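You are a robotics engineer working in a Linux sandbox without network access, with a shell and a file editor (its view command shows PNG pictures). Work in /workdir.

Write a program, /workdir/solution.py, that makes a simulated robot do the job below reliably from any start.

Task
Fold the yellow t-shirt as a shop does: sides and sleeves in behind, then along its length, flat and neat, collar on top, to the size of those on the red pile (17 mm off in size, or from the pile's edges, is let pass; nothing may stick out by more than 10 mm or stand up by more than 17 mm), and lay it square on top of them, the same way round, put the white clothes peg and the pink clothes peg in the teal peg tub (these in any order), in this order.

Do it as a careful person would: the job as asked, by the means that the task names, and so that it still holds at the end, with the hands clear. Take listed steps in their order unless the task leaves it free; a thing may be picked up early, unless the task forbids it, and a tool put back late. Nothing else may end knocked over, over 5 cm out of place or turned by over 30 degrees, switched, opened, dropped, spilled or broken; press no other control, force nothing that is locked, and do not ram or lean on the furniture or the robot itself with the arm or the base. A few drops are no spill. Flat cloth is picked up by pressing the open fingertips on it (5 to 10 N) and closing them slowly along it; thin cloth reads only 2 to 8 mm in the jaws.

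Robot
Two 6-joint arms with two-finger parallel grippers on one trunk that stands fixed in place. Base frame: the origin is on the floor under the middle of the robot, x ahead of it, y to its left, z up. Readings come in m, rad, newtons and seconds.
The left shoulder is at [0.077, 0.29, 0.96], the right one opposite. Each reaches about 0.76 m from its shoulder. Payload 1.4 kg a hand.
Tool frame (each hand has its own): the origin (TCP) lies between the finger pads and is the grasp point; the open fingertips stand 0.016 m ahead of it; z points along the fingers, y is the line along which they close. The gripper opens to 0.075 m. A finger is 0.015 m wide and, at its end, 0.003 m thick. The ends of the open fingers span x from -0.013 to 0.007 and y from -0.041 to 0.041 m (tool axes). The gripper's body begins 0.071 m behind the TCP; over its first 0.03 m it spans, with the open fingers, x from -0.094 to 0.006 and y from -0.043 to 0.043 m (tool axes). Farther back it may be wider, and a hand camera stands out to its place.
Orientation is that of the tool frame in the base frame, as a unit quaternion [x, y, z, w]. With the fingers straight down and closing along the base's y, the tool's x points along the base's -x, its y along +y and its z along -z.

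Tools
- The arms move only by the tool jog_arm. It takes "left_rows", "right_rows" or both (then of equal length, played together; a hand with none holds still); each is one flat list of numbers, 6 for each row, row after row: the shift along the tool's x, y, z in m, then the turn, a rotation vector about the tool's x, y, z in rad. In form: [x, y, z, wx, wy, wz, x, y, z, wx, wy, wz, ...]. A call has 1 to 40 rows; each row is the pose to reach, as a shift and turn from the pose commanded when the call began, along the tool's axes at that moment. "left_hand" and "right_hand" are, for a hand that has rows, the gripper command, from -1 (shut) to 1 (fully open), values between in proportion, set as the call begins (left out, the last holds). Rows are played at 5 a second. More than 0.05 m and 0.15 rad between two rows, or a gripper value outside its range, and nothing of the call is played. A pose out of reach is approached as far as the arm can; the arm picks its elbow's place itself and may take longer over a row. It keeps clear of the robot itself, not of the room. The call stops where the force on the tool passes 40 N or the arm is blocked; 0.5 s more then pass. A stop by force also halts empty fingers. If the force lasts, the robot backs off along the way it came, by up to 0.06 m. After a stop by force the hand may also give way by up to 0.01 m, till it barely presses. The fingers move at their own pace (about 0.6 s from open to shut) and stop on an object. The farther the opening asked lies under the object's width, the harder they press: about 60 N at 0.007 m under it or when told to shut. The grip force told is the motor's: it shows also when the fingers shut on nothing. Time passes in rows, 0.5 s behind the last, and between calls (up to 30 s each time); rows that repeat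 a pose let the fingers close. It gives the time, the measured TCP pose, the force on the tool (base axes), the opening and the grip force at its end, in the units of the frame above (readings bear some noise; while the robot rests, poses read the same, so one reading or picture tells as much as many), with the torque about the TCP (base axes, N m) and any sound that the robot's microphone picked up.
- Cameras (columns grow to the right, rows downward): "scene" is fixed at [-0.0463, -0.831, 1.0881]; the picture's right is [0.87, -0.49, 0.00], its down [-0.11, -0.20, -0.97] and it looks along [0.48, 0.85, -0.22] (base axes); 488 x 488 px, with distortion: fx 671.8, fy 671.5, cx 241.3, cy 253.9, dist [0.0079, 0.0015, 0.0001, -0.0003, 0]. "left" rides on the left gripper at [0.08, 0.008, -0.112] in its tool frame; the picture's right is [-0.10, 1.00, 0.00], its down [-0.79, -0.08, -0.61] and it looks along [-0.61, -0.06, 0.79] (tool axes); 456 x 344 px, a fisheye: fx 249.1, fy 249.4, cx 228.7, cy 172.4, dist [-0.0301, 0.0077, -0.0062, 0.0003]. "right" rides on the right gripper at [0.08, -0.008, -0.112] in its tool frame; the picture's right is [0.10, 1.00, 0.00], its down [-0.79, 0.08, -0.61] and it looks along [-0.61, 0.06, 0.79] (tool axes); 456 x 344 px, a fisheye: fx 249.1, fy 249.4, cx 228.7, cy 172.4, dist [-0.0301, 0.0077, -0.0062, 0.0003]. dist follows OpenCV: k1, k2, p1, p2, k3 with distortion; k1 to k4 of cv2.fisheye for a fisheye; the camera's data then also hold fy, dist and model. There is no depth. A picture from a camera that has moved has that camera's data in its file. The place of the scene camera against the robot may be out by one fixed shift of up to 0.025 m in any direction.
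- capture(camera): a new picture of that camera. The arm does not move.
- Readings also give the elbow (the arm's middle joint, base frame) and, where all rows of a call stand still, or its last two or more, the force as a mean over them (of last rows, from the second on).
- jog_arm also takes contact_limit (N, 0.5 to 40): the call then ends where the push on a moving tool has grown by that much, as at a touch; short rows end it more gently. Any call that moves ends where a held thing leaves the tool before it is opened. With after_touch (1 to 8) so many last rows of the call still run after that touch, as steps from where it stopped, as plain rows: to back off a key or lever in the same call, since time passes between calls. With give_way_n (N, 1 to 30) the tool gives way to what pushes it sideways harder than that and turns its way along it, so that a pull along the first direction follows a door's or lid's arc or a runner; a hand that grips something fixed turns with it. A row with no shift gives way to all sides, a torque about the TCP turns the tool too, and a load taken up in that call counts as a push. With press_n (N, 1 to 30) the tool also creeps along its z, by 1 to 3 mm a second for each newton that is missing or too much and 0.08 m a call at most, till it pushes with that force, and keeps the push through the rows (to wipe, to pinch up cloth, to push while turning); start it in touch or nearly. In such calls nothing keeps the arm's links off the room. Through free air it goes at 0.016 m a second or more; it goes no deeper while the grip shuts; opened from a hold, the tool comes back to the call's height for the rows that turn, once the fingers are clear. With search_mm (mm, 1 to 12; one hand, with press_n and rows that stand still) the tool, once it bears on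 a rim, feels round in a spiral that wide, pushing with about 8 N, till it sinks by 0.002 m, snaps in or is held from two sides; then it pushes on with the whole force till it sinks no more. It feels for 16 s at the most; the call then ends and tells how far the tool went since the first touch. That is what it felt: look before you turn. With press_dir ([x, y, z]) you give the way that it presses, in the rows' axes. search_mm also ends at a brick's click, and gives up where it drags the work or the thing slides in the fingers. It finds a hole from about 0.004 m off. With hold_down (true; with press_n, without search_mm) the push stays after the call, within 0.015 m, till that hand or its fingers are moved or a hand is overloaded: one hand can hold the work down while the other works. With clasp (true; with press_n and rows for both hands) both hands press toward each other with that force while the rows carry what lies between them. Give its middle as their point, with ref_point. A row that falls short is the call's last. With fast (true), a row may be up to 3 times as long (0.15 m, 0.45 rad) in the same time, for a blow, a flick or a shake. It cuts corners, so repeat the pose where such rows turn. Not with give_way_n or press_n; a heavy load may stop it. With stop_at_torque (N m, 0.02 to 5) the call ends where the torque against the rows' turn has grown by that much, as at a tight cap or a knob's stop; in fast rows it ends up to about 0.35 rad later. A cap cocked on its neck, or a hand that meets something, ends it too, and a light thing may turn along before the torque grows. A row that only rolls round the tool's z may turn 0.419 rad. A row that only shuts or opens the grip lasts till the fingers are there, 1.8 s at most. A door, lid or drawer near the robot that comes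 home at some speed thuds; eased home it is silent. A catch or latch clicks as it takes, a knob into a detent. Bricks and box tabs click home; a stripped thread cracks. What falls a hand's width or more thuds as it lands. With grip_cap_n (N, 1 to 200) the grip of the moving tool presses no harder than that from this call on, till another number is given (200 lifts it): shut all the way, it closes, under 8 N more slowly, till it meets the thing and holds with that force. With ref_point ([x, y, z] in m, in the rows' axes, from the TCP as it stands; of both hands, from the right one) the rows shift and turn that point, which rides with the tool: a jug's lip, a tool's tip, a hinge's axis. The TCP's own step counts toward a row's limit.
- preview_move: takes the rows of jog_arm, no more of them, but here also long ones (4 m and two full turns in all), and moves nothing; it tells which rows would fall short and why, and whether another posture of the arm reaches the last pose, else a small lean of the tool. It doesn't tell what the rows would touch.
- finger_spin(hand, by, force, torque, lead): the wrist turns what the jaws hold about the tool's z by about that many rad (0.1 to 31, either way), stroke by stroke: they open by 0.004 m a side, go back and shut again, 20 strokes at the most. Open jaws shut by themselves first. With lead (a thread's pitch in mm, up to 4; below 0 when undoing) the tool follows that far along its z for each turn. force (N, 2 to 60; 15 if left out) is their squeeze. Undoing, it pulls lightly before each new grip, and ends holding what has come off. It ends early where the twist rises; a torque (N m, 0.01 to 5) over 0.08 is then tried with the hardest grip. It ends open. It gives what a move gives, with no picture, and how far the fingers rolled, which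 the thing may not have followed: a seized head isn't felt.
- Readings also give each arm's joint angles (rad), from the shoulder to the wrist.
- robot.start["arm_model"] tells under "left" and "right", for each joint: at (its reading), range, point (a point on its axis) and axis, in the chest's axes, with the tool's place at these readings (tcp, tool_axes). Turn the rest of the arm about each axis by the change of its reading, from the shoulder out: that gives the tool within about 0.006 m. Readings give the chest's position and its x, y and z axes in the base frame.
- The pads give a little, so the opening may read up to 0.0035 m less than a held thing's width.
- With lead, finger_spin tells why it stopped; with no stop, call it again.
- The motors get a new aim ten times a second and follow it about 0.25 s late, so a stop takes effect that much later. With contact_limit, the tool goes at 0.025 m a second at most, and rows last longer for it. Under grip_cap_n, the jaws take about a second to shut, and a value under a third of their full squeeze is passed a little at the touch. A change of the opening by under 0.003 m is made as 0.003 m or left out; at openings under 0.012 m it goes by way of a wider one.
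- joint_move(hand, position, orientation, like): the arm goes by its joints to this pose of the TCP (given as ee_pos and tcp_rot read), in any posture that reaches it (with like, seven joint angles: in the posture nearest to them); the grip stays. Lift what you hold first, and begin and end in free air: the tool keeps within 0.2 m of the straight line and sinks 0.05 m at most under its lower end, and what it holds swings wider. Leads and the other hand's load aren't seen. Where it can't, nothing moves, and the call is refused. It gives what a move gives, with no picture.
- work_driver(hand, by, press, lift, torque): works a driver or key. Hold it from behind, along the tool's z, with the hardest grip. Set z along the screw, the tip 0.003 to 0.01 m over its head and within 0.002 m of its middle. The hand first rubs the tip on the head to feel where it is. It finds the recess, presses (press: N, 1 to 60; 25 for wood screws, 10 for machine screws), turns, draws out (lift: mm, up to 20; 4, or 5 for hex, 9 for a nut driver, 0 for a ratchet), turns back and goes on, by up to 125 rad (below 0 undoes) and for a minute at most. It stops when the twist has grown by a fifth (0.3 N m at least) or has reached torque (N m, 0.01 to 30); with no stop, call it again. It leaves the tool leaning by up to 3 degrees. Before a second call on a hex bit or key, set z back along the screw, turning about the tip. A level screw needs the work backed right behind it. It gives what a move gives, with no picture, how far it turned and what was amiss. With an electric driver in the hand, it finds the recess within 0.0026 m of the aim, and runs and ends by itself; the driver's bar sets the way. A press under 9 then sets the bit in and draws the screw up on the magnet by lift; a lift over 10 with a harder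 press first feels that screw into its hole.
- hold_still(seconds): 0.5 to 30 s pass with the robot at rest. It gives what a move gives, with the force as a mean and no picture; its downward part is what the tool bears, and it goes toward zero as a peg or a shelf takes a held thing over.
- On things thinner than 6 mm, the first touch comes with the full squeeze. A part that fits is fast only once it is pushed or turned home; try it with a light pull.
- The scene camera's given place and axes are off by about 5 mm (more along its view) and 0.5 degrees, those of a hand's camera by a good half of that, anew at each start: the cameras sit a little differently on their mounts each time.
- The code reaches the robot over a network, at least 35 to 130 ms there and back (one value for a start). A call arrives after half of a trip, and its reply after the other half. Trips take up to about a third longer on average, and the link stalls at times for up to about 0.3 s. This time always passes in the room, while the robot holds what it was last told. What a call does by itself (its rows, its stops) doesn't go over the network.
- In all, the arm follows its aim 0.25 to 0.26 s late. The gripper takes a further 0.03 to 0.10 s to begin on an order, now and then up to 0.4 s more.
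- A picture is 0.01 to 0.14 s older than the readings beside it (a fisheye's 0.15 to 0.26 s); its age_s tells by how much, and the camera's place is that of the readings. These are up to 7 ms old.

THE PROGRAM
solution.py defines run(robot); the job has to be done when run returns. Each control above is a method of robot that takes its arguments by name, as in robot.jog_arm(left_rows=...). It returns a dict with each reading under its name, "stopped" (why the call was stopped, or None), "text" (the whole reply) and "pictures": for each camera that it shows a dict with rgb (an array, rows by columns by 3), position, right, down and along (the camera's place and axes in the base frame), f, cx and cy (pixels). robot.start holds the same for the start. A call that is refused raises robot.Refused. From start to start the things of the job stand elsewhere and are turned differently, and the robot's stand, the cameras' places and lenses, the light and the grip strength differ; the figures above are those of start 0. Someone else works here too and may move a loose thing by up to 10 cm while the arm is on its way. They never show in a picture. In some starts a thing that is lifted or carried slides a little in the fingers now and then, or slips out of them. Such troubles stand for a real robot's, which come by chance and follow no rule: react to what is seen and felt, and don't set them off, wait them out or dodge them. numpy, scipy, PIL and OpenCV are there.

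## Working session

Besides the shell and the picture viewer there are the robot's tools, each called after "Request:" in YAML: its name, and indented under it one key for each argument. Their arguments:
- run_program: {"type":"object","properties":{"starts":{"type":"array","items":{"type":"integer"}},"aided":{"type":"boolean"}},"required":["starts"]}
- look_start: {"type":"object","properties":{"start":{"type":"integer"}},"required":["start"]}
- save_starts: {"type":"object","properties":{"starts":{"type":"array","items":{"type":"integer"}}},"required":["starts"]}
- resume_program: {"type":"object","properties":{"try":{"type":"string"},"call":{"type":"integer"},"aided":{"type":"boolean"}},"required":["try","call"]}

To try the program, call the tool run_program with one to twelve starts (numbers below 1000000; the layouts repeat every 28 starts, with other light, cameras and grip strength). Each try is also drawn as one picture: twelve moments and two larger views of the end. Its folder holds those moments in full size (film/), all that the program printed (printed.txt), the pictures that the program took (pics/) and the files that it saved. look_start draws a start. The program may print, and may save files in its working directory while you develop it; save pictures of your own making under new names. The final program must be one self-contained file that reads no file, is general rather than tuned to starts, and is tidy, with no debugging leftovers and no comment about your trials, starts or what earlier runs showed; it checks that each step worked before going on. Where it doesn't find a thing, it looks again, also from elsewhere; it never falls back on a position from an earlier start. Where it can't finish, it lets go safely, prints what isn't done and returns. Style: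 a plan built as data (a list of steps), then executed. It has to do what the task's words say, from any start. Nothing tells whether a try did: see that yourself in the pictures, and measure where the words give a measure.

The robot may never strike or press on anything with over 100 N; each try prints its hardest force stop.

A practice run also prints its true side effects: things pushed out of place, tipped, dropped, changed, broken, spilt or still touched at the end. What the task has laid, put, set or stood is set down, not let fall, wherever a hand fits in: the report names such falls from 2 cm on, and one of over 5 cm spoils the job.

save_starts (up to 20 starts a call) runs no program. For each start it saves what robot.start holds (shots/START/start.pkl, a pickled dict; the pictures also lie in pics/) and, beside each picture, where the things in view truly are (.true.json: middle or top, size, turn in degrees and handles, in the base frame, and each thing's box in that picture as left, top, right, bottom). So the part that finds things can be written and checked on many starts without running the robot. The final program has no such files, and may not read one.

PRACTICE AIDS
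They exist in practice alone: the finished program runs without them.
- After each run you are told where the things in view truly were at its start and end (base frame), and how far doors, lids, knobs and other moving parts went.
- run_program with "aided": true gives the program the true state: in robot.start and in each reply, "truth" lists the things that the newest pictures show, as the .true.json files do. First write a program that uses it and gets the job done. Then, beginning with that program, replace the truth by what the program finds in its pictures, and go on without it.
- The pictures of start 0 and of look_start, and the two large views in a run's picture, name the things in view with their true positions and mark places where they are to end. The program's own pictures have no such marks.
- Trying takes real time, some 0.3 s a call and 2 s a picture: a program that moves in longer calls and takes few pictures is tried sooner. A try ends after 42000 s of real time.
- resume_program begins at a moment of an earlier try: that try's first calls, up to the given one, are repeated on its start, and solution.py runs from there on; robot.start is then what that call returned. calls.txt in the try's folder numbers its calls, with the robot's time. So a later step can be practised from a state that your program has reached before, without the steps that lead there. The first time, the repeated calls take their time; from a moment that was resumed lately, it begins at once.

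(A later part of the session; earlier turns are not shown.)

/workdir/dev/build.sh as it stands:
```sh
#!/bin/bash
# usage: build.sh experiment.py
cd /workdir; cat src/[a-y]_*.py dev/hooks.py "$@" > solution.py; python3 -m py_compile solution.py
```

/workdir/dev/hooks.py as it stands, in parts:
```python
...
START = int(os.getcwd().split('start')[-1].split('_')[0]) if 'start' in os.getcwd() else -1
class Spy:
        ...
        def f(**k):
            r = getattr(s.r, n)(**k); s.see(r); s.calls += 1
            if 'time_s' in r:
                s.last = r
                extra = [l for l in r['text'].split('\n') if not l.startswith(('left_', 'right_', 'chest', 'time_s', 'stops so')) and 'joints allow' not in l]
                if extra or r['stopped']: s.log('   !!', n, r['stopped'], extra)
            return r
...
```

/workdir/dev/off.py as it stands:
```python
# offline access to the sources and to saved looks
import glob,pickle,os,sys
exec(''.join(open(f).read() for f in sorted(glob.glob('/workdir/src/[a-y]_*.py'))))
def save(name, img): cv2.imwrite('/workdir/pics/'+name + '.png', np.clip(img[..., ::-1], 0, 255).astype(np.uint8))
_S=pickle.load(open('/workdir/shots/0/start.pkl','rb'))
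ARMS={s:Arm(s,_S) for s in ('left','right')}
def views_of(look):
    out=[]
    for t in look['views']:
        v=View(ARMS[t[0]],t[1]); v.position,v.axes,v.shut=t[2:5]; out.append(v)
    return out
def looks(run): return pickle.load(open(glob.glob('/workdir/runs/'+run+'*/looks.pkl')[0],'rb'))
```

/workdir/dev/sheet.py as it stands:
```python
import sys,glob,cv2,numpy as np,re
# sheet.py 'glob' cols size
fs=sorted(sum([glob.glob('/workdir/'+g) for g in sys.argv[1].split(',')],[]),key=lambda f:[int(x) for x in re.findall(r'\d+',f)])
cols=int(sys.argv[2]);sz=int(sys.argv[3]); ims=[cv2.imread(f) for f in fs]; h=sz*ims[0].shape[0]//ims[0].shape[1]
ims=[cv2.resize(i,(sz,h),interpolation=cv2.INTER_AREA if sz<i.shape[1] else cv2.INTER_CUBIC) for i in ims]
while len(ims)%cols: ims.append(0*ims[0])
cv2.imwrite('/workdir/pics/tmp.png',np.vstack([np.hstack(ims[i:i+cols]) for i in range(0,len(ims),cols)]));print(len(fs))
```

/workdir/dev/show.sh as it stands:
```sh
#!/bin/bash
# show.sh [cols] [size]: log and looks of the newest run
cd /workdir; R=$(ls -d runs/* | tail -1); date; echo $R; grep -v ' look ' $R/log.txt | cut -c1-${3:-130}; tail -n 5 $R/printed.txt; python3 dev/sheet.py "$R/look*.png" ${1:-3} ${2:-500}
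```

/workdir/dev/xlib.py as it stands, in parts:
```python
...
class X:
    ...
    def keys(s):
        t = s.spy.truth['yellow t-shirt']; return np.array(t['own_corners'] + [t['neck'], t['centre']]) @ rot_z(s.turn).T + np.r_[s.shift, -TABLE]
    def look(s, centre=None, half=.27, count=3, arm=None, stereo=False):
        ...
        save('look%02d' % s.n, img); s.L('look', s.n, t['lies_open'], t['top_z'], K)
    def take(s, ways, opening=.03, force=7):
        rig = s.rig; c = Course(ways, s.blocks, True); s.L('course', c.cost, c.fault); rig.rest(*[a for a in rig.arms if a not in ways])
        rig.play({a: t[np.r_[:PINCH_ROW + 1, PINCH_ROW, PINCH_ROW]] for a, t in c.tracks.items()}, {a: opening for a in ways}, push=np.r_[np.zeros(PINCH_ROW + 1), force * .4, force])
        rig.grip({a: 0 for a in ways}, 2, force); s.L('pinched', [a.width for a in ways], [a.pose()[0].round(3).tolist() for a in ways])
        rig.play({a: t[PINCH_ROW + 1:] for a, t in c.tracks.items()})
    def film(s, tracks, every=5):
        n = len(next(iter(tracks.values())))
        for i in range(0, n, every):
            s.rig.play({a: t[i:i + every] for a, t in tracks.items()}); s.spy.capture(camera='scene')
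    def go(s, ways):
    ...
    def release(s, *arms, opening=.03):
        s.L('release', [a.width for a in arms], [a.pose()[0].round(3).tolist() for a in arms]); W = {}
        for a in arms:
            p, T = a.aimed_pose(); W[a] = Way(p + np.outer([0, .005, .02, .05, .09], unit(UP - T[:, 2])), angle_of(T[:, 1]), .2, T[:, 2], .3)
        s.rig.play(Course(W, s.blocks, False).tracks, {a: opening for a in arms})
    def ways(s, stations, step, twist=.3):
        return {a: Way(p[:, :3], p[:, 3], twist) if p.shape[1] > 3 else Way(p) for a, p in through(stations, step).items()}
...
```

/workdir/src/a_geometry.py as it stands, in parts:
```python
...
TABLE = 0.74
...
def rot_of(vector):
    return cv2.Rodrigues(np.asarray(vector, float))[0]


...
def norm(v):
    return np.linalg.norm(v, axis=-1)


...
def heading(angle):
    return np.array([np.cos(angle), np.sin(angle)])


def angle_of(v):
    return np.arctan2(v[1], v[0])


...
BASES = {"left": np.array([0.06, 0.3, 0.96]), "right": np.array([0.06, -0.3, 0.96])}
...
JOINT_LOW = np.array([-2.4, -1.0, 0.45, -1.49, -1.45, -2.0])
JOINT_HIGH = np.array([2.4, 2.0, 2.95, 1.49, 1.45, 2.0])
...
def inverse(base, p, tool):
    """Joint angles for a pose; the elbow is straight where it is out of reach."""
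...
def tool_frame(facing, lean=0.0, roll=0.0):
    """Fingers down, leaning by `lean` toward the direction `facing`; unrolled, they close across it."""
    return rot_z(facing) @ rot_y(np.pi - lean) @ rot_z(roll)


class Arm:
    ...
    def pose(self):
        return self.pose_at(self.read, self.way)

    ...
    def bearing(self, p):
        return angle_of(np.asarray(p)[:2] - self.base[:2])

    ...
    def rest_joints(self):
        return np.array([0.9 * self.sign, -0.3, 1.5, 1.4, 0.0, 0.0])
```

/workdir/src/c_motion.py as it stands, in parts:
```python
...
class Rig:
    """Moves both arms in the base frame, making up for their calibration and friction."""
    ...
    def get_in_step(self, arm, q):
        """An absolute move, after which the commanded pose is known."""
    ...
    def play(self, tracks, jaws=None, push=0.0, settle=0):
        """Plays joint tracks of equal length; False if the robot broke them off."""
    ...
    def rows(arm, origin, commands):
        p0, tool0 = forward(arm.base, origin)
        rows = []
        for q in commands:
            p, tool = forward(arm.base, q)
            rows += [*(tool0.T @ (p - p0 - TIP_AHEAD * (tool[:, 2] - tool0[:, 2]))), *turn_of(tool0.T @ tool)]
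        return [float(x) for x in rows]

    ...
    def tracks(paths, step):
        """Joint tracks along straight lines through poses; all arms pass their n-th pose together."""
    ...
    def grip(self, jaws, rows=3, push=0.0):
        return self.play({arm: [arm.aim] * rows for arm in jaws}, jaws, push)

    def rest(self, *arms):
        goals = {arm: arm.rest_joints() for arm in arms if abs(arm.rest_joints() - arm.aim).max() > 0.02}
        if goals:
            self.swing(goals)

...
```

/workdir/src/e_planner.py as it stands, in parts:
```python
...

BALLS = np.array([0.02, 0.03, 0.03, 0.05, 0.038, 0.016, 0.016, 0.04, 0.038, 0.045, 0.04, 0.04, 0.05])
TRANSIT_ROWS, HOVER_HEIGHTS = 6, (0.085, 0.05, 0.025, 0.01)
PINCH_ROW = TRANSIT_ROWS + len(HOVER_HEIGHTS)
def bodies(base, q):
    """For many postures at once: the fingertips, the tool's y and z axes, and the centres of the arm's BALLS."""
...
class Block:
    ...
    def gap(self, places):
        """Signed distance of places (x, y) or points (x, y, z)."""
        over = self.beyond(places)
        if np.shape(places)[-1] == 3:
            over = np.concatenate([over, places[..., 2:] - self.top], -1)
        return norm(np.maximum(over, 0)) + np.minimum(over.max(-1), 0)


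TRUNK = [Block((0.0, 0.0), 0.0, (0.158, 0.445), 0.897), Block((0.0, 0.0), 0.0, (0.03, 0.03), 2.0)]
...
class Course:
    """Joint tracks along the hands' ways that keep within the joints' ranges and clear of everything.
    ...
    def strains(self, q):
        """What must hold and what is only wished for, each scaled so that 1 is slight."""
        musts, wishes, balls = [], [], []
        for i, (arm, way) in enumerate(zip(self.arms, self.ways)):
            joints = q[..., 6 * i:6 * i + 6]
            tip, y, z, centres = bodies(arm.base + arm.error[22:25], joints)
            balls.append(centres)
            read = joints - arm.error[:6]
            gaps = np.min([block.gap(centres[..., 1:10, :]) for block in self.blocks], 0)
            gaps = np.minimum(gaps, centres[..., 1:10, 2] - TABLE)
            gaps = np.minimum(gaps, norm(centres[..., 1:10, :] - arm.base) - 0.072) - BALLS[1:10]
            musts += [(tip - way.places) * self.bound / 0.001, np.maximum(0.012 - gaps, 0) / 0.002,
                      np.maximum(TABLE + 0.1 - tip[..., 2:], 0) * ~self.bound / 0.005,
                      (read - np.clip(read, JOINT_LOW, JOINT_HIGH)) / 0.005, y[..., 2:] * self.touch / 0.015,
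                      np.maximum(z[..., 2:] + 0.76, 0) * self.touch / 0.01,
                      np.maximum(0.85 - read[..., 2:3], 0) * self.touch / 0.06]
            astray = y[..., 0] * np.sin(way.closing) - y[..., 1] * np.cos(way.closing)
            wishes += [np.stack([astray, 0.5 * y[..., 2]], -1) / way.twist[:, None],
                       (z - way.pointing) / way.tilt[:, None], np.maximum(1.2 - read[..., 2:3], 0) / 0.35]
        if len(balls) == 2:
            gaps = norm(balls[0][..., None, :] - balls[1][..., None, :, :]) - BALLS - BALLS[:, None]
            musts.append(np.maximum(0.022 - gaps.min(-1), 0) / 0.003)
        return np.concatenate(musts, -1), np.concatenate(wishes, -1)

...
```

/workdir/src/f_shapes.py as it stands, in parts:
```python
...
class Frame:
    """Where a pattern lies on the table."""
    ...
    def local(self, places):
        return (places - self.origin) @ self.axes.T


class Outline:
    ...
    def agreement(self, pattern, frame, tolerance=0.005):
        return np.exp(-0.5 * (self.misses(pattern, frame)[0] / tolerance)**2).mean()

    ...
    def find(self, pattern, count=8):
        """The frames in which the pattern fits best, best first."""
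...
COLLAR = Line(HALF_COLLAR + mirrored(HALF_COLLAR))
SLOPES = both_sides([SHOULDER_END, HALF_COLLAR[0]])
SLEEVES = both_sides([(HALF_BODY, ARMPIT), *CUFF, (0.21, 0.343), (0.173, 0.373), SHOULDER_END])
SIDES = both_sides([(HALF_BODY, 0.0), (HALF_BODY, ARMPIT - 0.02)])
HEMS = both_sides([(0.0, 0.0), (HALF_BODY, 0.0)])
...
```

```bash
cd /workdir && cat > dev/x13.py <<'EOF'
def roll(p, q, a, rise, end=.02):
    d = angle_of(p - q)
    return [(*(p + (q - p) * t), h, d + a * (1 - 2 * t)) for t, h in ((0, -.003), (.03, .015), (.3, rise), (.7, rise), (1, end))]
def run(robot):
    x = X(robot); rig = x.rig; l, r = rig.arms; C = (.43, .22)
    HALF = COLLAR + SLOPES[-1] + SIDES[-1] + HEMS[-1]
    x.look(C, .24, 3); f = x.o.find(HALF)[0]; x.L('fit', x.o.agreement(HALF, f))
    s = f(-.118, .391); h = f(-.118, .012); w = norm(s - h)
    R = [(*s, -.003, 1.57), (*s, .12, 1.57), (.55, .03, .38, 1.57), (.68, .03, .38, 1.57), (.68, .03, .33, 1.57), (.38, .03, .06, 1.57), (.26, .03, .012, 1.57)]
    L = [(*h, -.003, 1.57), (*h, .12, 1.57)] + [(p[0], p[1] + w, p[2], 1.57) for p in R[2:]]
    x.take(x.ways({l: L, r: R}, .05, .3), .04); x.release(l, r); C = (.41, .22); x.look(C, .23, 3)
    HALF = HALF + SLEEVES[-1]; f = x.o.find(HALF)[0]; x.L('fit', x.o.agreement(HALF, f))
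    P = f.local(x.o.points); T = P[P[:, 0].argmin()] + [.014, .002]; H = P[P.sum(1).argmin()] + [.012, .014]; x.L(T, H)
    m = lambda p: f(-.227 - p[0], p[1])
    x.take(x.ways({l: roll(f(H), m(H), 0, .035), r: roll(f(T), m(T), -.6, .07)}, .02, .2), .038); x.release(l, r); C = (.35, .22); x.look(C, .22, 3, stereo=True)
    P = f.local(x.o.points); mid = P[(P[:, 1] > .34) & (P[:, 1] < .39), 0]; lo, hi = np.median(mid[mid < 0]), np.median(mid[mid > 0]); x.L(lo, hi)
    W = {}
    for a, u, sg in ((l, lo, -1), (r, hi, 1)):
        d = angle_of(f.up); tw = -sg * .7; u -= sg * .014
        W[a] = [(*f(u - sg * i, y), z, d + tw * k) for i, y, z, k in ((0, .4, -.003, 1), (0, .41, .02, 1), (.003, .5, .05, 1), (.003, .47, .075, .6), (.003, .36, .085, -.4), (.003, .2, .07, -1), (.003, .115, .025, -1))]
    x.take(x.ways(W, .025, .25), .042); x.release(l, r); x.look((.35, .23), .17, 2, stereo=True)
    x.L(x.spy.truth['yellow t-shirt'])
EOF
bash dev/build.sh dev/xlib.py dev/x13.py
```

```text
(no output)
```

Request:
resume_program:
  try: "runs/013_start38"
  call: 278
  aided: true

```text
start 38: the program ran to its end; ended at 451 s after 58 calls; force stops 0; side effects: none; picture: runs/019_start38/film.png
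truly, at the start (base frame, m): yellow t-shirt middle [0.532, 0.137, 0.766], its own corners (two of the hem, then the upper outer ends) [[0.55, 0.131, 0.741], [0.514, 0.187, 0.741], [0.491, 0.223, 0.745], [0.6, 0.065, 0.741]], the middle of its top edge [0.528, 0.252, 0.741], 24% lying open; white clothes peg middle [0.404, -0.076, 0.748], turned 179.0 degrees; teal peg tub top [0.277, -0.319, 0.744], turned -89.0 degrees; pink clothes peg middle [0.276, -0.098, 0.748], turned -15.0 degrees; teal peg tub middle [0.277, -0.319, 0.76], turned -89.0 degrees; folded red t-shirt middle [0.52, -0.238, 0.771], turned -77.0 degrees; folded red t-shirt middle [0.519, -0.229, 0.75], turned -80.0 degrees
truly, at the end (base frame, m): yellow t-shirt middle [0.336, 0.181, 0.747], its own corners (two of the hem, then the upper outer ends) [[0.306, 0.401, 0.746], [0.396, 0.405, 0.758], [0.321, 0.088, 0.775], [0.354, 0.057, 0.75]], the middle of its top edge [0.33, -0.008, 0.742], 54% lying open; white clothes peg middle [0.404, -0.076, 0.748], turned 179.0 degrees; pink clothes peg middle [0.276, -0.098, 0.748], turned -15.0 degrees; teal peg tub middle [0.277, -0.319, 0.76], turned -89.0 degrees
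```

```bash
cd /workdir && bash dev/show.sh 3 500 200
```

```text
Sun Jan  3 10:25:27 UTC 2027
runs/019_start38
[8|371|c11] fit 0.8419
[8|371|c11] course 99.6399 0.0544
[69|381|c13] pinched [0.0022, 0.0034] [[0.468, 0.413, 0.733], [0.482, 0.046, 0.735]]
[119|386|c14] release [0.0022, 0.0031] [[0.26, 0.403, 0.751], [0.263, 0.038, 0.755]]
[140|398|c22] fit 0.7876
[140|398|c22] [-0.231, 0.325] [-0.143, 0.012]
[140|398|c22] course 41.207 0.3992
[172|404|c24] pinched [0.0031, 0.0028] [[0.46, 0.411, 0.733], [0.554, 0.098, 0.736]]
[209|407|c25] release [0.0028, 0.0025] [[0.41, 0.409, 0.76], [0.327, 0.097, 0.762]]
[234|425|c41] -0.1001 0.095
[235|425|c41] course 59.8372 0.2594
[238|432|c42]    !! jog_arm None ['right hand out of reach, approached as far as the arm can: row 7 (row 7: the arm would meet the other arm; short by 0.081 m and 0.087 rad)']
[238|433|c43] pinched [0.0, 0.0] [[0.413, 0.033, 0.8], [0.301, -0.034, 0.845]]
[240|434|c44]    !! jog_arm None ['right hand out of reach, approached as far as the arm can: row 1 (row 1: the arm would meet the other arm; short by 0.062 m and 0.052 rad)']
[240|434|c44] release [0.0, 0.0] [[0.412, 0.017, 0.757], [0.27, -0.026, 0.794]]
[259|451|c58] {'name': 'yellow t-shirt', 'centre': [0.336, 0.181, 0.747], 'corners': [[0.423, -0.008, 0.747], [0.441, 0.404, 0.749], [0.254, 0.403, 0.747], [0.248, 0.001, 0.747]], 'top_z': 0.78, 'own_
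6
```

View /workdir/pics/tmp.png

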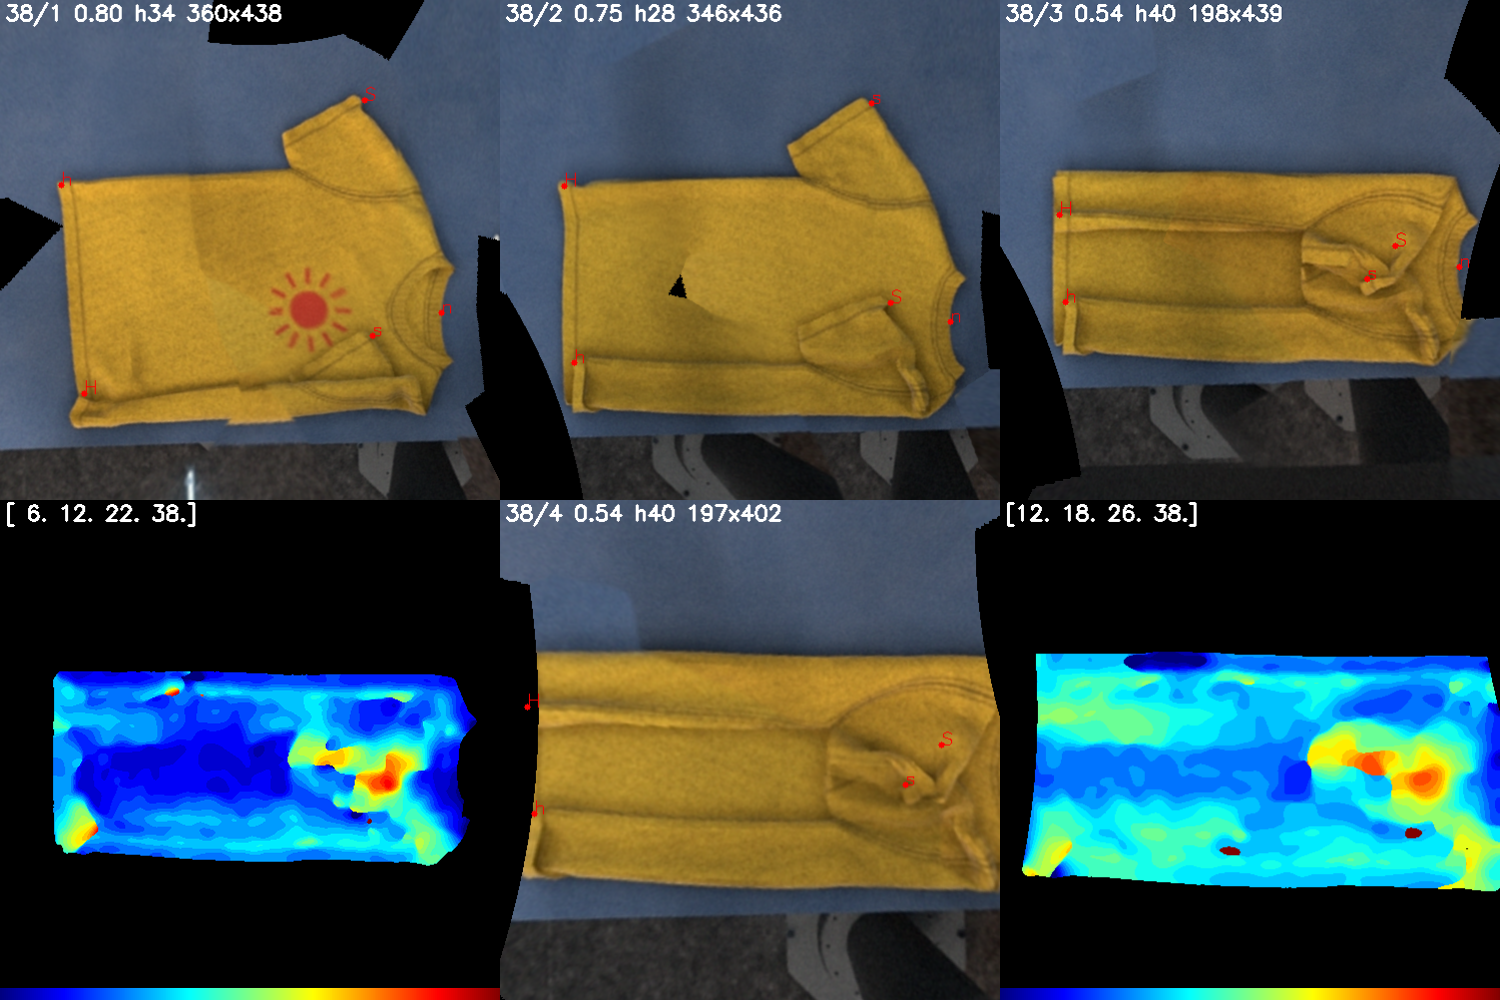

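```bash
cd /workdir
cat > dev/x10.py <<'EOF'
def run(robot):
    spy = Spy(robot); rig = Rig(spy); l, r = rig.arms; rng = np.random.default_rng(START); out = []
    for a in rig.arms: rig.get_in_step(a, inverse(a.base, np.array([.3, .42 * a.sign, 1.0]), tool_frame(0, .3)))
    for n in range(500):
        call = {}; Q = {}; A, B = (l, r) if n % 2 else (r, l)
        while True:
            c = np.array([rng.uniform(.3, .55), rng.uniform(-.15, .25), rng.uniform(.75, .9)]); d = np.r_[heading(rng.uniform(0, 3.14)), 0] * B.sign
            T = {a: rot_of(rng.normal(0, .2, 3)) @ tool_frame(a.bearing(c), rng.uniform(-.2, .8), rng.uniform(-1.8, 1.8)) for a in rig.arms}
            qa = inverse(A.base, c, T[A]); qb = np.array([inverse(B.base, c + d * s, T[B]) for s in np.linspace(.26, .04, 34)])
            if all((q > JOINT_LOW).all() and (q < JOINT_HIGH).all() for q in (qa, qb)) and (c + .26 * d)[0] > .2: break
        Q[A.side] = np.r_[np.linspace(A.aim, qa, 7)[1:], [qa] * 34]; Q[B.side] = np.r_[np.linspace(B.aim, qb[0], 7)[1:], qb]
        for a in rig.arms: call[a.side + '_rows'] = rig.rows(a, a.aim, Q[a.side])
        try: t = robot.preview_move(**call)['text']
        except robot.Refused as e: t = 'REFUSED ' + str(e)
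        out.append((Q, t))
    pickle.dump(out, open('prev.pkl', 'wb'))
EOF
bash dev/build.sh dev/x10.py
```

```text
(no output)
```

Request:
run_program:
  starts: [0,1]
  aided: true

```text
start 0: the program ran to its end; ended at 35 s after 502 calls; force stops 0; side effects: none; picture: runs/020_start0/film.png
truly, at the start (base frame, m): yellow t-shirt middle [0.548, 0.274, 0.766], its own corners (two of the hem, then the upper outer ends) [[0.567, 0.274, 0.741], [0.516, 0.317, 0.741], [0.483, 0.344, 0.745], [0.635, 0.227, 0.741]], the middle of its top edge [0.51, 0.383, 0.741], 24% lying open; white clothes peg middle [0.462, 0.08, 0.748], turned -107.0 degrees; teal peg tub top [0.381, -0.232, 0.744], turned -80.0 degrees; pink clothes peg middle [0.395, -0.083, 0.748], turned -3.0 degrees; teal peg tub middle [0.381, -0.232, 0.76], turned -80.0 degrees; folded red t-shirt middle [0.592, -0.113, 0.771], turned -83.0 degrees; folded red t-shirt middle [0.592, -0.105, 0.75], turned -85.0 degrees
truly, at the end (base frame, m): yellow t-shirt middle [0.548, 0.274, 0.766], its own corners (two of the hem, then the upper outer ends) [[0.567, 0.274, 0.741], [0.516, 0.317, 0.741], [0.483, 0.344, 0.745], [0.635, 0.227, 0.741]], the middle of its top edge [0.51, 0.383, 0.741], 24% lying open; white clothes peg middle [0.462, 0.08, 0.748], turned -107.0 degrees; teal peg tub top [0.381, -0.232, 0.744], turned -80.0 degrees; pink clothes peg middle [0.395, -0.083, 0.748], turned -3.0 degrees; teal peg tub middle [0.381, -0.232, 0.76], turned -80.0 degrees; brass oil cup middle [0.42, 0.725, 0.758], turned 180.0 degrees

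start 1: the program ran to its end; ended at 44 s after 502 calls; force stops 0; side effects: none; picture: runs/020_start1/film.png
truly, at the start (base frame, m): yellow t-shirt middle [0.54, 0.334, 0.766], its own corners (two of the hem, then the upper outer ends) [[0.558, 0.327, 0.741], [0.524, 0.385, 0.741], [0.503, 0.421, 0.745], [0.606, 0.26, 0.741]], the middle of its top edge [0.541, 0.449, 0.741], 24% lying open; white clothes peg middle [0.339, 0.044, 0.748], turned 112.0 degrees; teal peg tub top [0.341, -0.218, 0.744], turned -83.0 degrees; pink clothes peg middle [0.394, -0.064, 0.748], turned 43.0 degrees; teal peg tub middle [0.341, -0.218, 0.76], turned -83.0 degrees; folded red t-shirt middle [0.611, -0.092, 0.771], turned -105.0 degrees; folded red t-shirt middle [0.609, -0.089, 0.75], turned -108.0 degrees
truly, at the end (base frame, m): yellow t-shirt middle [0.54, 0.334, 0.766], its own corners (two of the hem, then the upper outer ends) [[0.558, 0.327, 0.741], [0.524, 0.385, 0.741], [0.503, 0.421, 0.745], [0.606, 0.26, 0.741]], the middle of its top edge [0.541, 0.449, 0.741], 24% lying open; white clothes peg middle [0.339, 0.044, 0.748], turned 112.0 degrees; teal peg tub top [0.341, -0.218, 0.744], turned -83.0 degrees; pink clothes peg middle [0.394, -0.064, 0.748], turned 43.0 degrees; teal peg tub middle [0.341, -0.218, 0.76], turned -83.0 degrees; brass oil cup middle [0.37, 0.775, 0.758], turned 180.0 degrees
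```

```bash
cd /workdir && cat > /tmp/a.py <<'EOF'
exec(open('/workdir/dev/off.py').read())
import re,collections
np.set_printoptions(precision=0,suppress=True,linewidth=200)
D=sum([pickle.load(open(f,'rb')) for f in glob.glob('/workdir/runs/020_*/prev.pkl')],[])
bad=[];good=[];rows=[]
for Q,t in D:
    C=[bodies(BASES[s],Q[s])[3] for s in ('left','right')]; g=norm(C[0][:,:,None]-C[1][:,None])-BALLS-BALLS[:,None]; g=np.minimum(g,g.transpose(0,2,1))
    ms=[(int(m[1])-1,m[2]) for m in re.finditer(r'\(row (\d+): ([^;]*)',t)]
    if ms:
        i,why=min(ms)
        if i>7 and 'other' in why: bad.append(g[i]); good+=list(g[6:i]); rows.append(i)
    elif 'every' in t: good+=list(g[6:])
bad=np.array(bad);good=np.array(good); print(len(D),len(bad),len(good),collections.Counter(rows))
print(np.percentile(bad.min((1,2)),[0,10,50,90,97,100])*1000)
print(good.min(0)*1000)
for b in sorted(bad,key=lambda b:-b.min())[:12]: print(round(b.min()*1000),[(int(k//13),int(k%13),round(b.ravel()[k]*1000)) for k in np.argsort(b.ravel())[:8] if k//13<=k%13])
EOF
python3 /tmp/a.py
```

```text
1000 507 25401 Counter({33: 34, 36: 33, 38: 33, 26: 30, 34: 30, 27: 28, 37: 27, 32: 26, 31: 24, 35: 24, 30: 21, 39: 19, 28: 18, 25: 16, 29: 15, 23: 15, 21: 14, 20: 13, 24: 12, 19: 12, 22: 11, 17: 8, 14: 7, 11: 7, 16: 7, 18: 6, 15: 6, 9: 3, 13: 3, 8: 2, 12: 2, 10: 1})
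[-60. -39. -13.  13.  20.  34.]
[[-20. -30. -16. -36.  11. -17.  -6.  33.  64.  67. 120. 185. 192.]
 [-30. -51. -51. -65. -47. -44. -38. -16.  11.  26.  65. 124. 135.]
 [-16. -51. -52. -60. -24. -36. -19.   8.  26.  36.  93. 127. 156.]
 [-36. -65. -60. -82. -65. -62. -50. -31. -22.  28.  60.  90. 116.]
 [ 11. -47. -24. -65. -38. -31. -20. -32. -44.  21.  66.  82. 108.]
 [-17. -44. -36. -62. -31. -18. -24. -17. -14.  35.  92. 123. 151.]
 [ -6. -38. -19. -50. -20. -24. -25.   3.  -6.  57. 109. 140. 165.]
 [ 33. -16.   8. -31. -32. -17.   3. -16. -58.   9.  40.  52.  89.]
 [ 64.  11.  26. -22. -44. -14.  -6. -58. -62. -12.  13.  25.  61.]
 [ 67.  26.  36.  28.  21.  35.  57.   9. -12.   6.  -2.  17.  38.]
 [120.  65.  93.  60.  66.  92. 109.  40.  13.  -2.  17.  37.  74.]
 [185. 124. 127.  90.  82. 123. 140.  52.  25.  17.  37.  78.  72.]
 [192. 135. 156. 116. 108. 151. 165.  89.  61.  38.  74.  72.  91.]]
34 [(3, 9, 34), (2, 7, 45), (2, 9, 47), (8, 9, 55)]
31 [(2, 7, 31), (3, 9, 31), (8, 9, 35), (2, 4, 38)]
26 [(8, 9, 26), (7, 8, 27), (9, 9, 27), (4, 8, 34), (3, 8, 41)]
24 [(3, 8, 24), (8, 8, 24), (1, 3, 32), (4, 8, 34), (1, 8, 39)]
24 [(8, 9, 24), (8, 10, 24), (9, 10, 26), (9, 9, 40), (7, 9, 47)]
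24 [(8, 8, 24), (7, 8, 54), (4, 8, 57), (3, 8, 59), (3, 3, 61)]
24 [(8, 9, 24), (7, 8, 29), (9, 9, 48), (4, 8, 50), (9, 10, 53)]
24 [(8, 8, 24), (1, 2, 38), (1, 3, 42), (3, 3, 45), (2, 3, 52)]
23 [(8, 8, 23), (3, 3, 47), (3, 8, 55), (1, 3, 56), (7, 8, 57)]
21 [(8, 8, 21), (1, 1, 28), (1, 3, 43), (3, 3, 48), (7, 8, 49), (4, 8, 55)]
21 [(7, 8, 21), (8, 9, 23), (4, 8, 39), (9, 10, 47)]
20 [(8, 9, 20), (7, 8, 21), (1, 3, 22), (1, 1, 22), (3, 3, 39)]
```

```bash
cd /workdir && python3 - <<'EOF'
s=open('src/e_planner.py').read()
s=s.replace("0.016, 0.016, 0.04, 0.038, 0.045, 0.04, 0.04, 0.05])","0.016, 0.016, 0.048, 0.046, 0.06, 0.048, 0.045, 0.05])").replace("np.maximum(0.022 - gaps.min(-1), 0)","np.maximum(0.018 - gaps.min(-1), 0)")
open('src/e_planner.py','w').write(s)
s=open('dev/xlib.py').read()
a=s.index("    def take("); b=s.index("    def film(")
s=s[:a]+"""    def take(s, ways, opening=.03, force=7):
        rig = s.rig; rig.rest(*[a for a in rig.arms if a not in ways])
        for _ in range(3):
            c = Course(ways, s.blocks, True); s.L('course', c.cost, c.fault)
            if rig.play({a: t[:TRANSIT_ROWS + 1] for a, t in c.tracks.items()}, {a: opening for a in ways}): break
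        rig.play({a: t[np.r_[TRANSIT_ROWS + 1:PINCH_ROW + 1, PINCH_ROW, PINCH_ROW]] for a, t in c.tracks.items()}, push=np.r_[np.zeros(PINCH_ROW - TRANSIT_ROWS), force * .4, force])
        rig.grip({a: 0 for a in ways}, 2, force); s.L('pinched', [a.width for a in ways], [a.pose()[0].round(3).tolist() for a in ways])
        rig.play({a: t[PINCH_ROW + 1:] for a, t in c.tracks.items()})
"""+s[b:]
open('dev/xlib.py','w').write(s)
EOF
cat > dev/x14.py <<'EOF'
def run(robot):
    x = X(robot); rig = x.rig; l, r = rig.arms; C = (.35, .2)
    x.look(C, .23, 3); K = x.keys(); hem = (K[0, :2] + K[1, :2]) / 2; f = Frame(hem, angle_of(K[4, :2] - hem) - np.pi / 2); f = Frame(f(0, f.local(x.o.points)[:, 1].min() + .002), f.turn)
    P = f.local(x.o.points); mid = P[(P[:, 1] > .34) & (P[:, 1] < .39), 0]; lo, hi = np.median(mid[mid < 0]), np.median(mid[mid > 0]); x.L(lo, hi)
    W = {}
    for a, u, sg in ((l, lo, -1), (r, hi, 1)):
        d = angle_of(f.up); tw = -sg * .7; u -= sg * .014; y0 = P[abs(P[:, 0] - u) < .004, 1].max() - .013; x.L(y0)
        W[a] = [(*f(u - sg * i, y), z, d + tw * k) for i, y, z, k in ((0, y0, -.003, 1), (0, .41, .02, 1), (.003, .52, .05, 1), (.003, .49, .075, .6), (.003, .38, .085, -.4), (.003, .22, .07, -1), (.003, .135, .025, -1))]
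    x.take(x.ways(W, .025, .25), .042); x.spy.capture(camera='left'); x.spy.capture(camera='right'); x.spy.capture(camera='scene'); x.release(l, r); x.look((.35, .2), .17, 2, stereo=True)
    x.L(x.spy.truth['yellow t-shirt'])
EOF
bash dev/build.sh dev/xlib.py dev/x14.py
```

```text
(no output)
```

Request:
resume_program:
  try: "runs/019_start38"
  call: 319
  aided: true

```text
start 38: the program ran to its end; ended at 467 s after 34 calls; force stops 0; side effects: none; picture: runs/021_start38/film.png
truly, at the start (base frame, m): yellow t-shirt middle [0.532, 0.137, 0.766], its own corners (two of the hem, then the upper outer ends) [[0.55, 0.131, 0.741], [0.514, 0.187, 0.741], [0.491, 0.223, 0.745], [0.6, 0.065, 0.741]], the middle of its top edge [0.528, 0.252, 0.741], 24% lying open; white clothes peg middle [0.404, -0.076, 0.748], turned 179.0 degrees; teal peg tub top [0.277, -0.319, 0.744], turned -89.0 degrees; pink clothes peg middle [0.276, -0.098, 0.748], turned -15.0 degrees; teal peg tub middle [0.277, -0.319, 0.76], turned -89.0 degrees; folded red t-shirt middle [0.52, -0.238, 0.771], turned -77.0 degrees; folded red t-shirt middle [0.519, -0.229, 0.75], turned -80.0 degrees
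truly, at the end (base frame, m): yellow t-shirt middle [0.273, 0.22, 0.725], its own corners (two of the hem, then the upper outer ends) [[0.18, 0.16, 0.555], [0.187, 0.279, 0.616], [0.309, 0.216, 0.752], [0.352, 0.241, 0.77]], the middle of its top edge [0.333, 0.292, 0.742], 23% lying open; white clothes peg middle [0.408, -0.094, 0.748], turned -146.0 degrees; teal peg tub top [0.277, -0.319, 0.744], turned -89.0 degrees; pink clothes peg middle [0.276, -0.098, 0.748], turned -15.0 degrees; teal peg tub middle [0.277, -0.319, 0.76], turned -89.0 degrees
```

```bash
cd /workdir && bash dev/show.sh 3 500 200; ls runs/021_start38/pics
```

```text
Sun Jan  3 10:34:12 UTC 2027
runs/021_start38
[8|435|c11] -0.0955 0.0991
[8|435|c11] 0.4083
[8|435|c11] 0.4054
[8|435|c11] course 88.2223 0.3138
[9|438|c12]    !! jog_arm None ['right hand out of reach, approached as far as the arm can: row 7 (row 7: the arm would meet the other arm; short by 0.043 m and 0.035 rad)']
[10|438|c12] course 37.6643 0.2736
[10|439|c13]    !! jog_arm None ['left hand out of reach, approached as far as the arm can: row 1 (row 1: the arm would meet the other arm; short by 0.023 m and 0.07 rad)']
[10|439|c13] course 39.8492 0.3103
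[22|443|c15]    !! jog_arm None ["right hand out of reach, approached as far as the arm can: row 6 (row 6: the arm would meet the robot's body; short by 0.007 m and 0.017 rad)"]
[37|444|c16]    !! jog_arm None ["right hand out of reach, approached as far as the arm can: row 1 (row 1: the arm would meet the robot's body; short by 0.023 m and 0.052 rad)"]
[37|444|c16] pinched [0.0031, 0.0028] [[0.409, 0.028, 0.735], [0.247, 0.029, 0.741]]
[103|449|c20] release [0.0028, 0.0028] [[0.399, 0.304, 0.741], [0.252, 0.282, 0.751]]
[137|466|c34] {'name': 'yellow t-shirt', 'centre': [0.273, 0.22, 0.725], 'corners': [[0.415, 0.237, 0.748], [0.401, 0.3, 0.754], [0.182, 0.322, 0.623], [0.2, 0.115, 0.73]], 'top_z': 0.784, 'own_corner
3
369_left.json
369_left.png
371_left.json
371_left.png
372_right.json
372_right.png
376_left.json
376_left.png
378_left.json
378_left.png
380_left.json
380_left.png
388_left.json
388_left.png
389_right.json
389_right.png
390_scene.json
390_scene.png
394_left.json
394_left.png
396_left.json
396_left.png
398_left.json
398_left.png
400_left.json
400_left.png
402_left.json
402_left.png
404_left.json
404_left.png
```

View /workdir/pics/tmp.png

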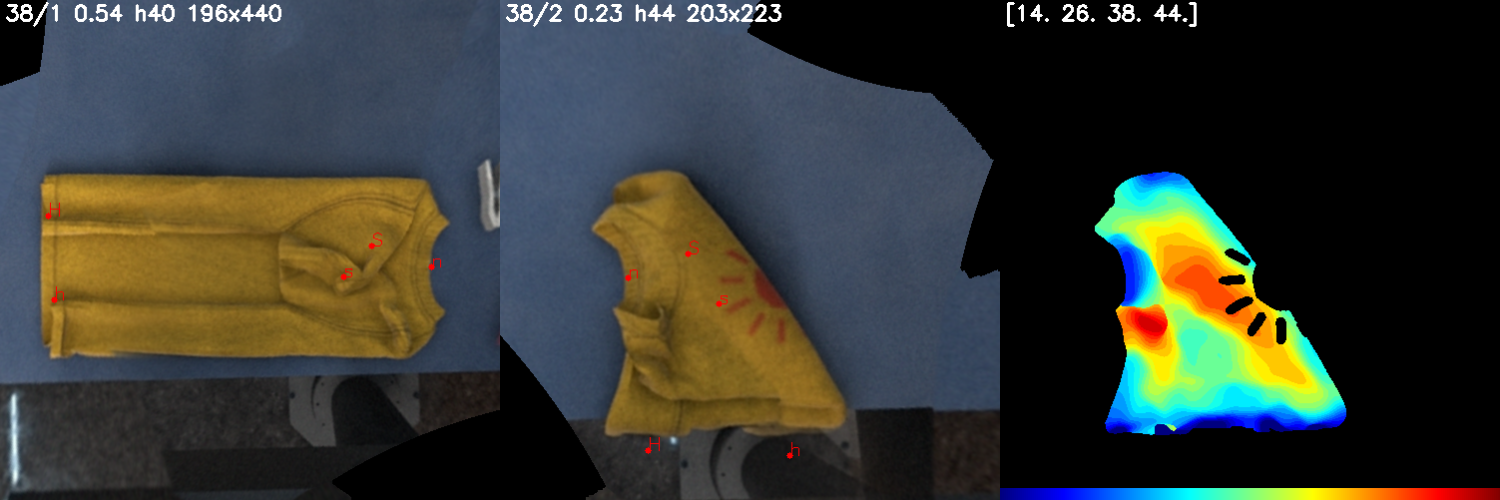

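View /workdir/runs/021_start38/film.png

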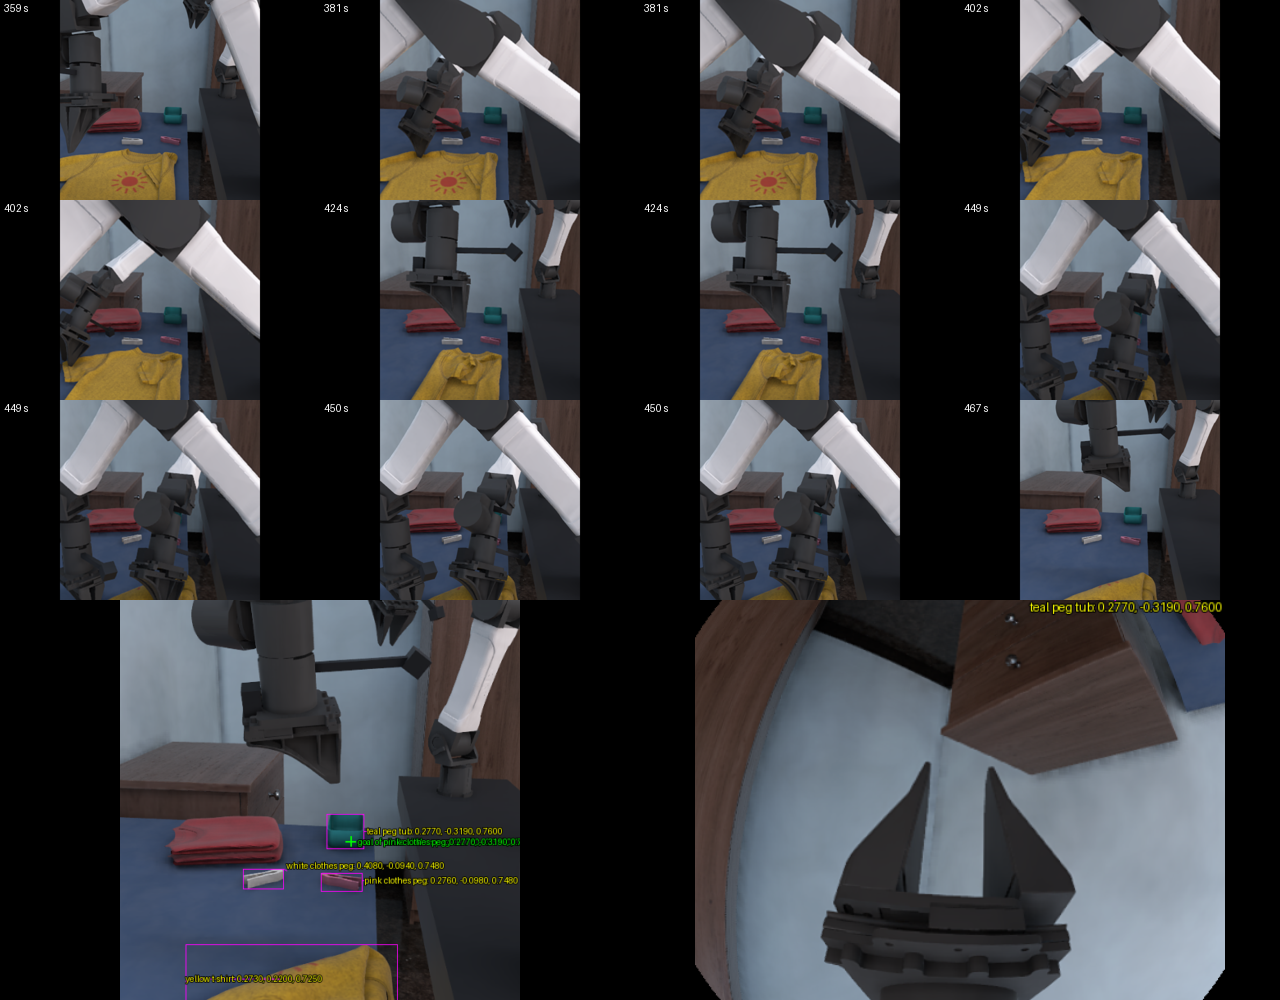

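```bash
cd /workdir && ls runs/021_start38/ runs/021_start38/film; sed -n '330,342p' runs/021_start38/calls.txt
```

```text
runs/021_start38/:
calls.txt
film
film.png
log.txt
look01.png
look02.png
look02_1.png
looks.pkl
pics
printed.txt
solution.py

runs/021_start38/film:
00_359s.png
01_381s.png
02_381s.png
03_402s.png
04_402s.png
05_424s.png
06_424s.png
07_449s.png
08_449s.png
09_450s.png
10_450s.png
11_467s.png
330 435.4 s capture
331 437.8 s jog_arm
332 438.8 s jog_arm
333 441.1 s jog_arm
334 442.9 s jog_arm
335 444.2 s jog_arm
336 449.3 s jog_arm
337 449.4 s capture
338 449.5 s capture
339 449.6 s capture
340 451.2 s jog_arm
341 454.1 s jog_arm
342 455.7 s jog_arm
```

```bash
cd /workdir && cat > /tmp/a.py <<'EOF'
exec(open('/workdir/dev/off.py').read()); exec(open('/workdir/dev/xlib.py').read())
np.set_printoptions(precision=3,suppress=True,linewidth=200)
l,r=ARMS['left'],ARMS['right']
l.error,r.error,table,places,fit,T=pickle.load(open('/workdir/dev/cal/38.pkl','rb'))
print(l.error[:6],r.error[:6],l.error[22:],r.error[22:])
K=looks('021')[0]['K']; hem=(K[0,:2]+K[1,:2])/2; f=Frame(hem,angle_of(K[4,:2]-hem)-np.pi/2); f=Frame(f(0,-.008),f.turn)
W={}
for a in (l,r): a.aim=a.rest_joints()
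for a,u,sg,y0 in ((l,-.0955,-1,.408),(r,.099,1,.405)):
    d=angle_of(f.up); tw=-sg*.7; u-=sg*.014
    W[a]=[(*f(u-sg*i,y),z,d+tw*k) for i,y,z,k in ((0,y0,-.003,1),(0,.41,.02,1),(.003,.52,.05,1),(.003,.49,.075,.6),(.003,.38,.085,-.4),(.003,.22,.07,-1),(.003,.135,.025,-1))]
c=Course(X.ways(None,W,.025,.25),TRUNK,True)
for name,off in (('read',0),('true',1)):
    C=[bodies(a.base+off*a.error[22:],c.tracks[a]+off*a.error[:6])[3] for a in (l,r)]
    g=norm(C[0][:,:,None]-C[1][:,None])-BALLS-BALLS[:,None]
    print(name,g.min((1,2))[:12],[np.unravel_index(g[i].argmin(),(13,13)) for i in (6,)]); p=(TRUNK[0].gap(C[1])-BALLS)[:,:10]; print(p.min(1)[:12],p.argmin(1)[:12],C[1][10,p[10].argmin()])
print(c.tracks[l][6],c.tracks[r][6])
EOF
python3 /tmp/a.py
```

```text
[ 0.024 -0.     0.001  0.025 -0.014  0.092] [ 0.033 -0.018  0.001 -0.071  0.003  0.059] [ 0.004  0.001 -0.004] [-0.004 -0.001 -0.001]
read [0.461 0.51  0.501 0.354 0.207 0.048 0.009 0.013 0.016 0.016 0.018 0.017] [(np.int64(5), np.int64(8))]
[0.23  0.236 0.236 0.219 0.181 0.122 0.049 0.025 0.019 0.02  0.019 0.018] [0 0 2 5 5 5 5 5 5 5 5 5] [0.193 0.058 0.87 ]
true [0.461 0.511 0.504 0.355 0.208 0.062 0.015 0.016 0.017 0.018 0.019 0.018] [(np.int64(5), np.int64(3))]
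[0.243 0.249 0.242 0.222 0.183 0.123 0.05  0.023 0.014 0.015 0.014 0.014] [0 5 5 5 5 5 5 5 5 5 5 5] [0.188 0.075 0.874]
[-0.562  0.796  1.28   0.985  0.17  -1.295] [0.883 0.478 1.797 0.904 0.    1.446]
```

```bash
cd /workdir && python3 - <<'EOF'
s=open('src/e_planner.py').read()
s=s.replace("0.038, 0.016, 0.016, 0.048","0.038, 0.027, 0.016, 0.048")
old=s[s.index("            tip, y, z, centres = bodies("):s.index("            musts += [(tip")]
new="""            read = joints - arm.error[:6]
            tip, y, z, centres = bodies(arm.base + arm.error[22:25], joints)
            balls.append(np.stack([centres, bodies(arm.base, read)[3]]))
            hand = balls[-1][..., 1:10, :]
            gaps = [block.gap(hand[0]) for block in self.blocks] + [block.gap(hand[1]) for block in TRUNK]
            gaps = np.min(gaps + [hand[0][..., 2] - TABLE, norm(hand[1] - arm.base) - 0.07], 0) - BALLS[1:10]
"""
s=s.replace(old,new).replace("np.maximum(0.018 - gaps.min(-1), 0)","np.maximum(0.016 - gaps.min((0, -1)), 0)")
open('src/e_planner.py','w').write(s)
s=open('dev/x14.py').read()
s=s.replace("(.003, .52, .05, 1), (.003, .49, .075, .6), (.003, .38, .085, -.4), (.003, .22, .07, -1), (.003, .135, .025, -1)","(.003, .50, .055, 1), (.003, .47, .08, .6), (.003, .36, .09, -.4), (.003, .2, .075, -1), (.003, .115, .028, -1)")
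open('dev/x14.py','w').write(s)
EOF
time python3 /tmp/a.py; bash dev/build.sh dev/xlib.py dev/x14.py
```

```text
[ 0.024 -0.     0.001  0.025 -0.014  0.092] [ 0.033 -0.018  0.001 -0.071  0.003  0.059] [ 0.004  0.001 -0.004] [-0.004 -0.001 -0.001]
read [0.461 0.511 0.495 0.349 0.198 0.035 0.016 0.017 0.018 0.018 0.018 0.018] [(np.int64(5), np.int64(3))]
[0.229 0.234 0.226 0.208 0.172 0.112 0.033 0.02  0.018 0.018 0.018 0.018] [0 5 5 5 5 5 5 5 5 5 5 5] [0.203 0.07  0.867]
true [0.461 0.513 0.498 0.351 0.198 0.048 0.018 0.022 0.022 0.021 0.022 0.02 ] [(np.int64(5), np.int64(3))]
[0.243 0.236 0.23  0.211 0.173 0.112 0.034 0.018 0.014 0.014 0.013 0.014] [0 5 5 5 5 5 5 5 5 5 5 5] [0.198 0.087 0.874]
[-0.559  0.847  1.193  1.078  0.172 -1.353] [0.909 0.495 1.761 0.948 0.053 1.477]
real	0m0.589s
user	0m0.686s
sys	0m0.075s
```

Request:
resume_program:
  try: "runs/019_start38"
  call: 319
  aided: true

```text
start 38: the program ran to its end; ended at 465 s after 32 calls; force stops 0; side effects: none; picture: runs/022_start38/film.png
truly, at the start (base frame, m): yellow t-shirt middle [0.532, 0.137, 0.766], its own corners (two of the hem, then the upper outer ends) [[0.55, 0.131, 0.741], [0.514, 0.187, 0.741], [0.491, 0.223, 0.745], [0.6, 0.065, 0.741]], the middle of its top edge [0.528, 0.252, 0.741], 24% lying open; white clothes peg middle [0.404, -0.076, 0.748], turned 179.0 degrees; teal peg tub top [0.277, -0.319, 0.744], turned -89.0 degrees; pink clothes peg middle [0.276, -0.098, 0.748], turned -15.0 degrees; teal peg tub middle [0.277, -0.319, 0.76], turned -89.0 degrees; folded red t-shirt middle [0.52, -0.238, 0.771], turned -77.0 degrees; folded red t-shirt middle [0.519, -0.229, 0.75], turned -80.0 degrees
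truly, at the end (base frame, m): yellow t-shirt middle [0.332, 0.218, 0.753], its own corners (two of the hem, then the upper outer ends) [[0.287, 0.304, 0.746], [0.381, 0.314, 0.75], [0.362, 0.217, 0.758], [0.343, 0.239, 0.745]], the middle of its top edge [0.345, 0.322, 0.747], 29% lying open; white clothes peg middle [0.404, -0.076, 0.748], turned 179.0 degrees; pink clothes peg middle [0.276, -0.098, 0.748], turned -15.0 degrees; brass oil cup middle [0.32, 0.675, 0.758], turned 180.0 degrees; teal peg tub middle [0.277, -0.319, 0.76], turned -89.0 degrees
```

```bash
cd /workdir && bash dev/show.sh 3 500 200
```

```text
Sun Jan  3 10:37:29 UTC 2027
runs/022_start38
[7|435|c11] -0.0955 0.0991
[7|435|c11] 0.4083
[7|435|c11] 0.4065
[8|435|c11] course 123.3988 0.4574
[35|441|c14] pinched [0.0037, 0.0031] [[0.405, 0.026, 0.737], [0.257, 0.029, 0.74]]
[106|447|c18] release [0.0034, 0.0028] [[0.413, 0.307, 0.766], [0.257, 0.308, 0.769]]
[140|465|c32] {'name': 'yellow t-shirt', 'centre': [0.332, 0.218, 0.753], 'corners': [[0.429, 0.119, 0.745], [0.423, 0.316, 0.742], [0.23, 0.309, 0.751], [0.229, 0.125, 0.764]], 'top_z': 0.783, 'own_c
3
```

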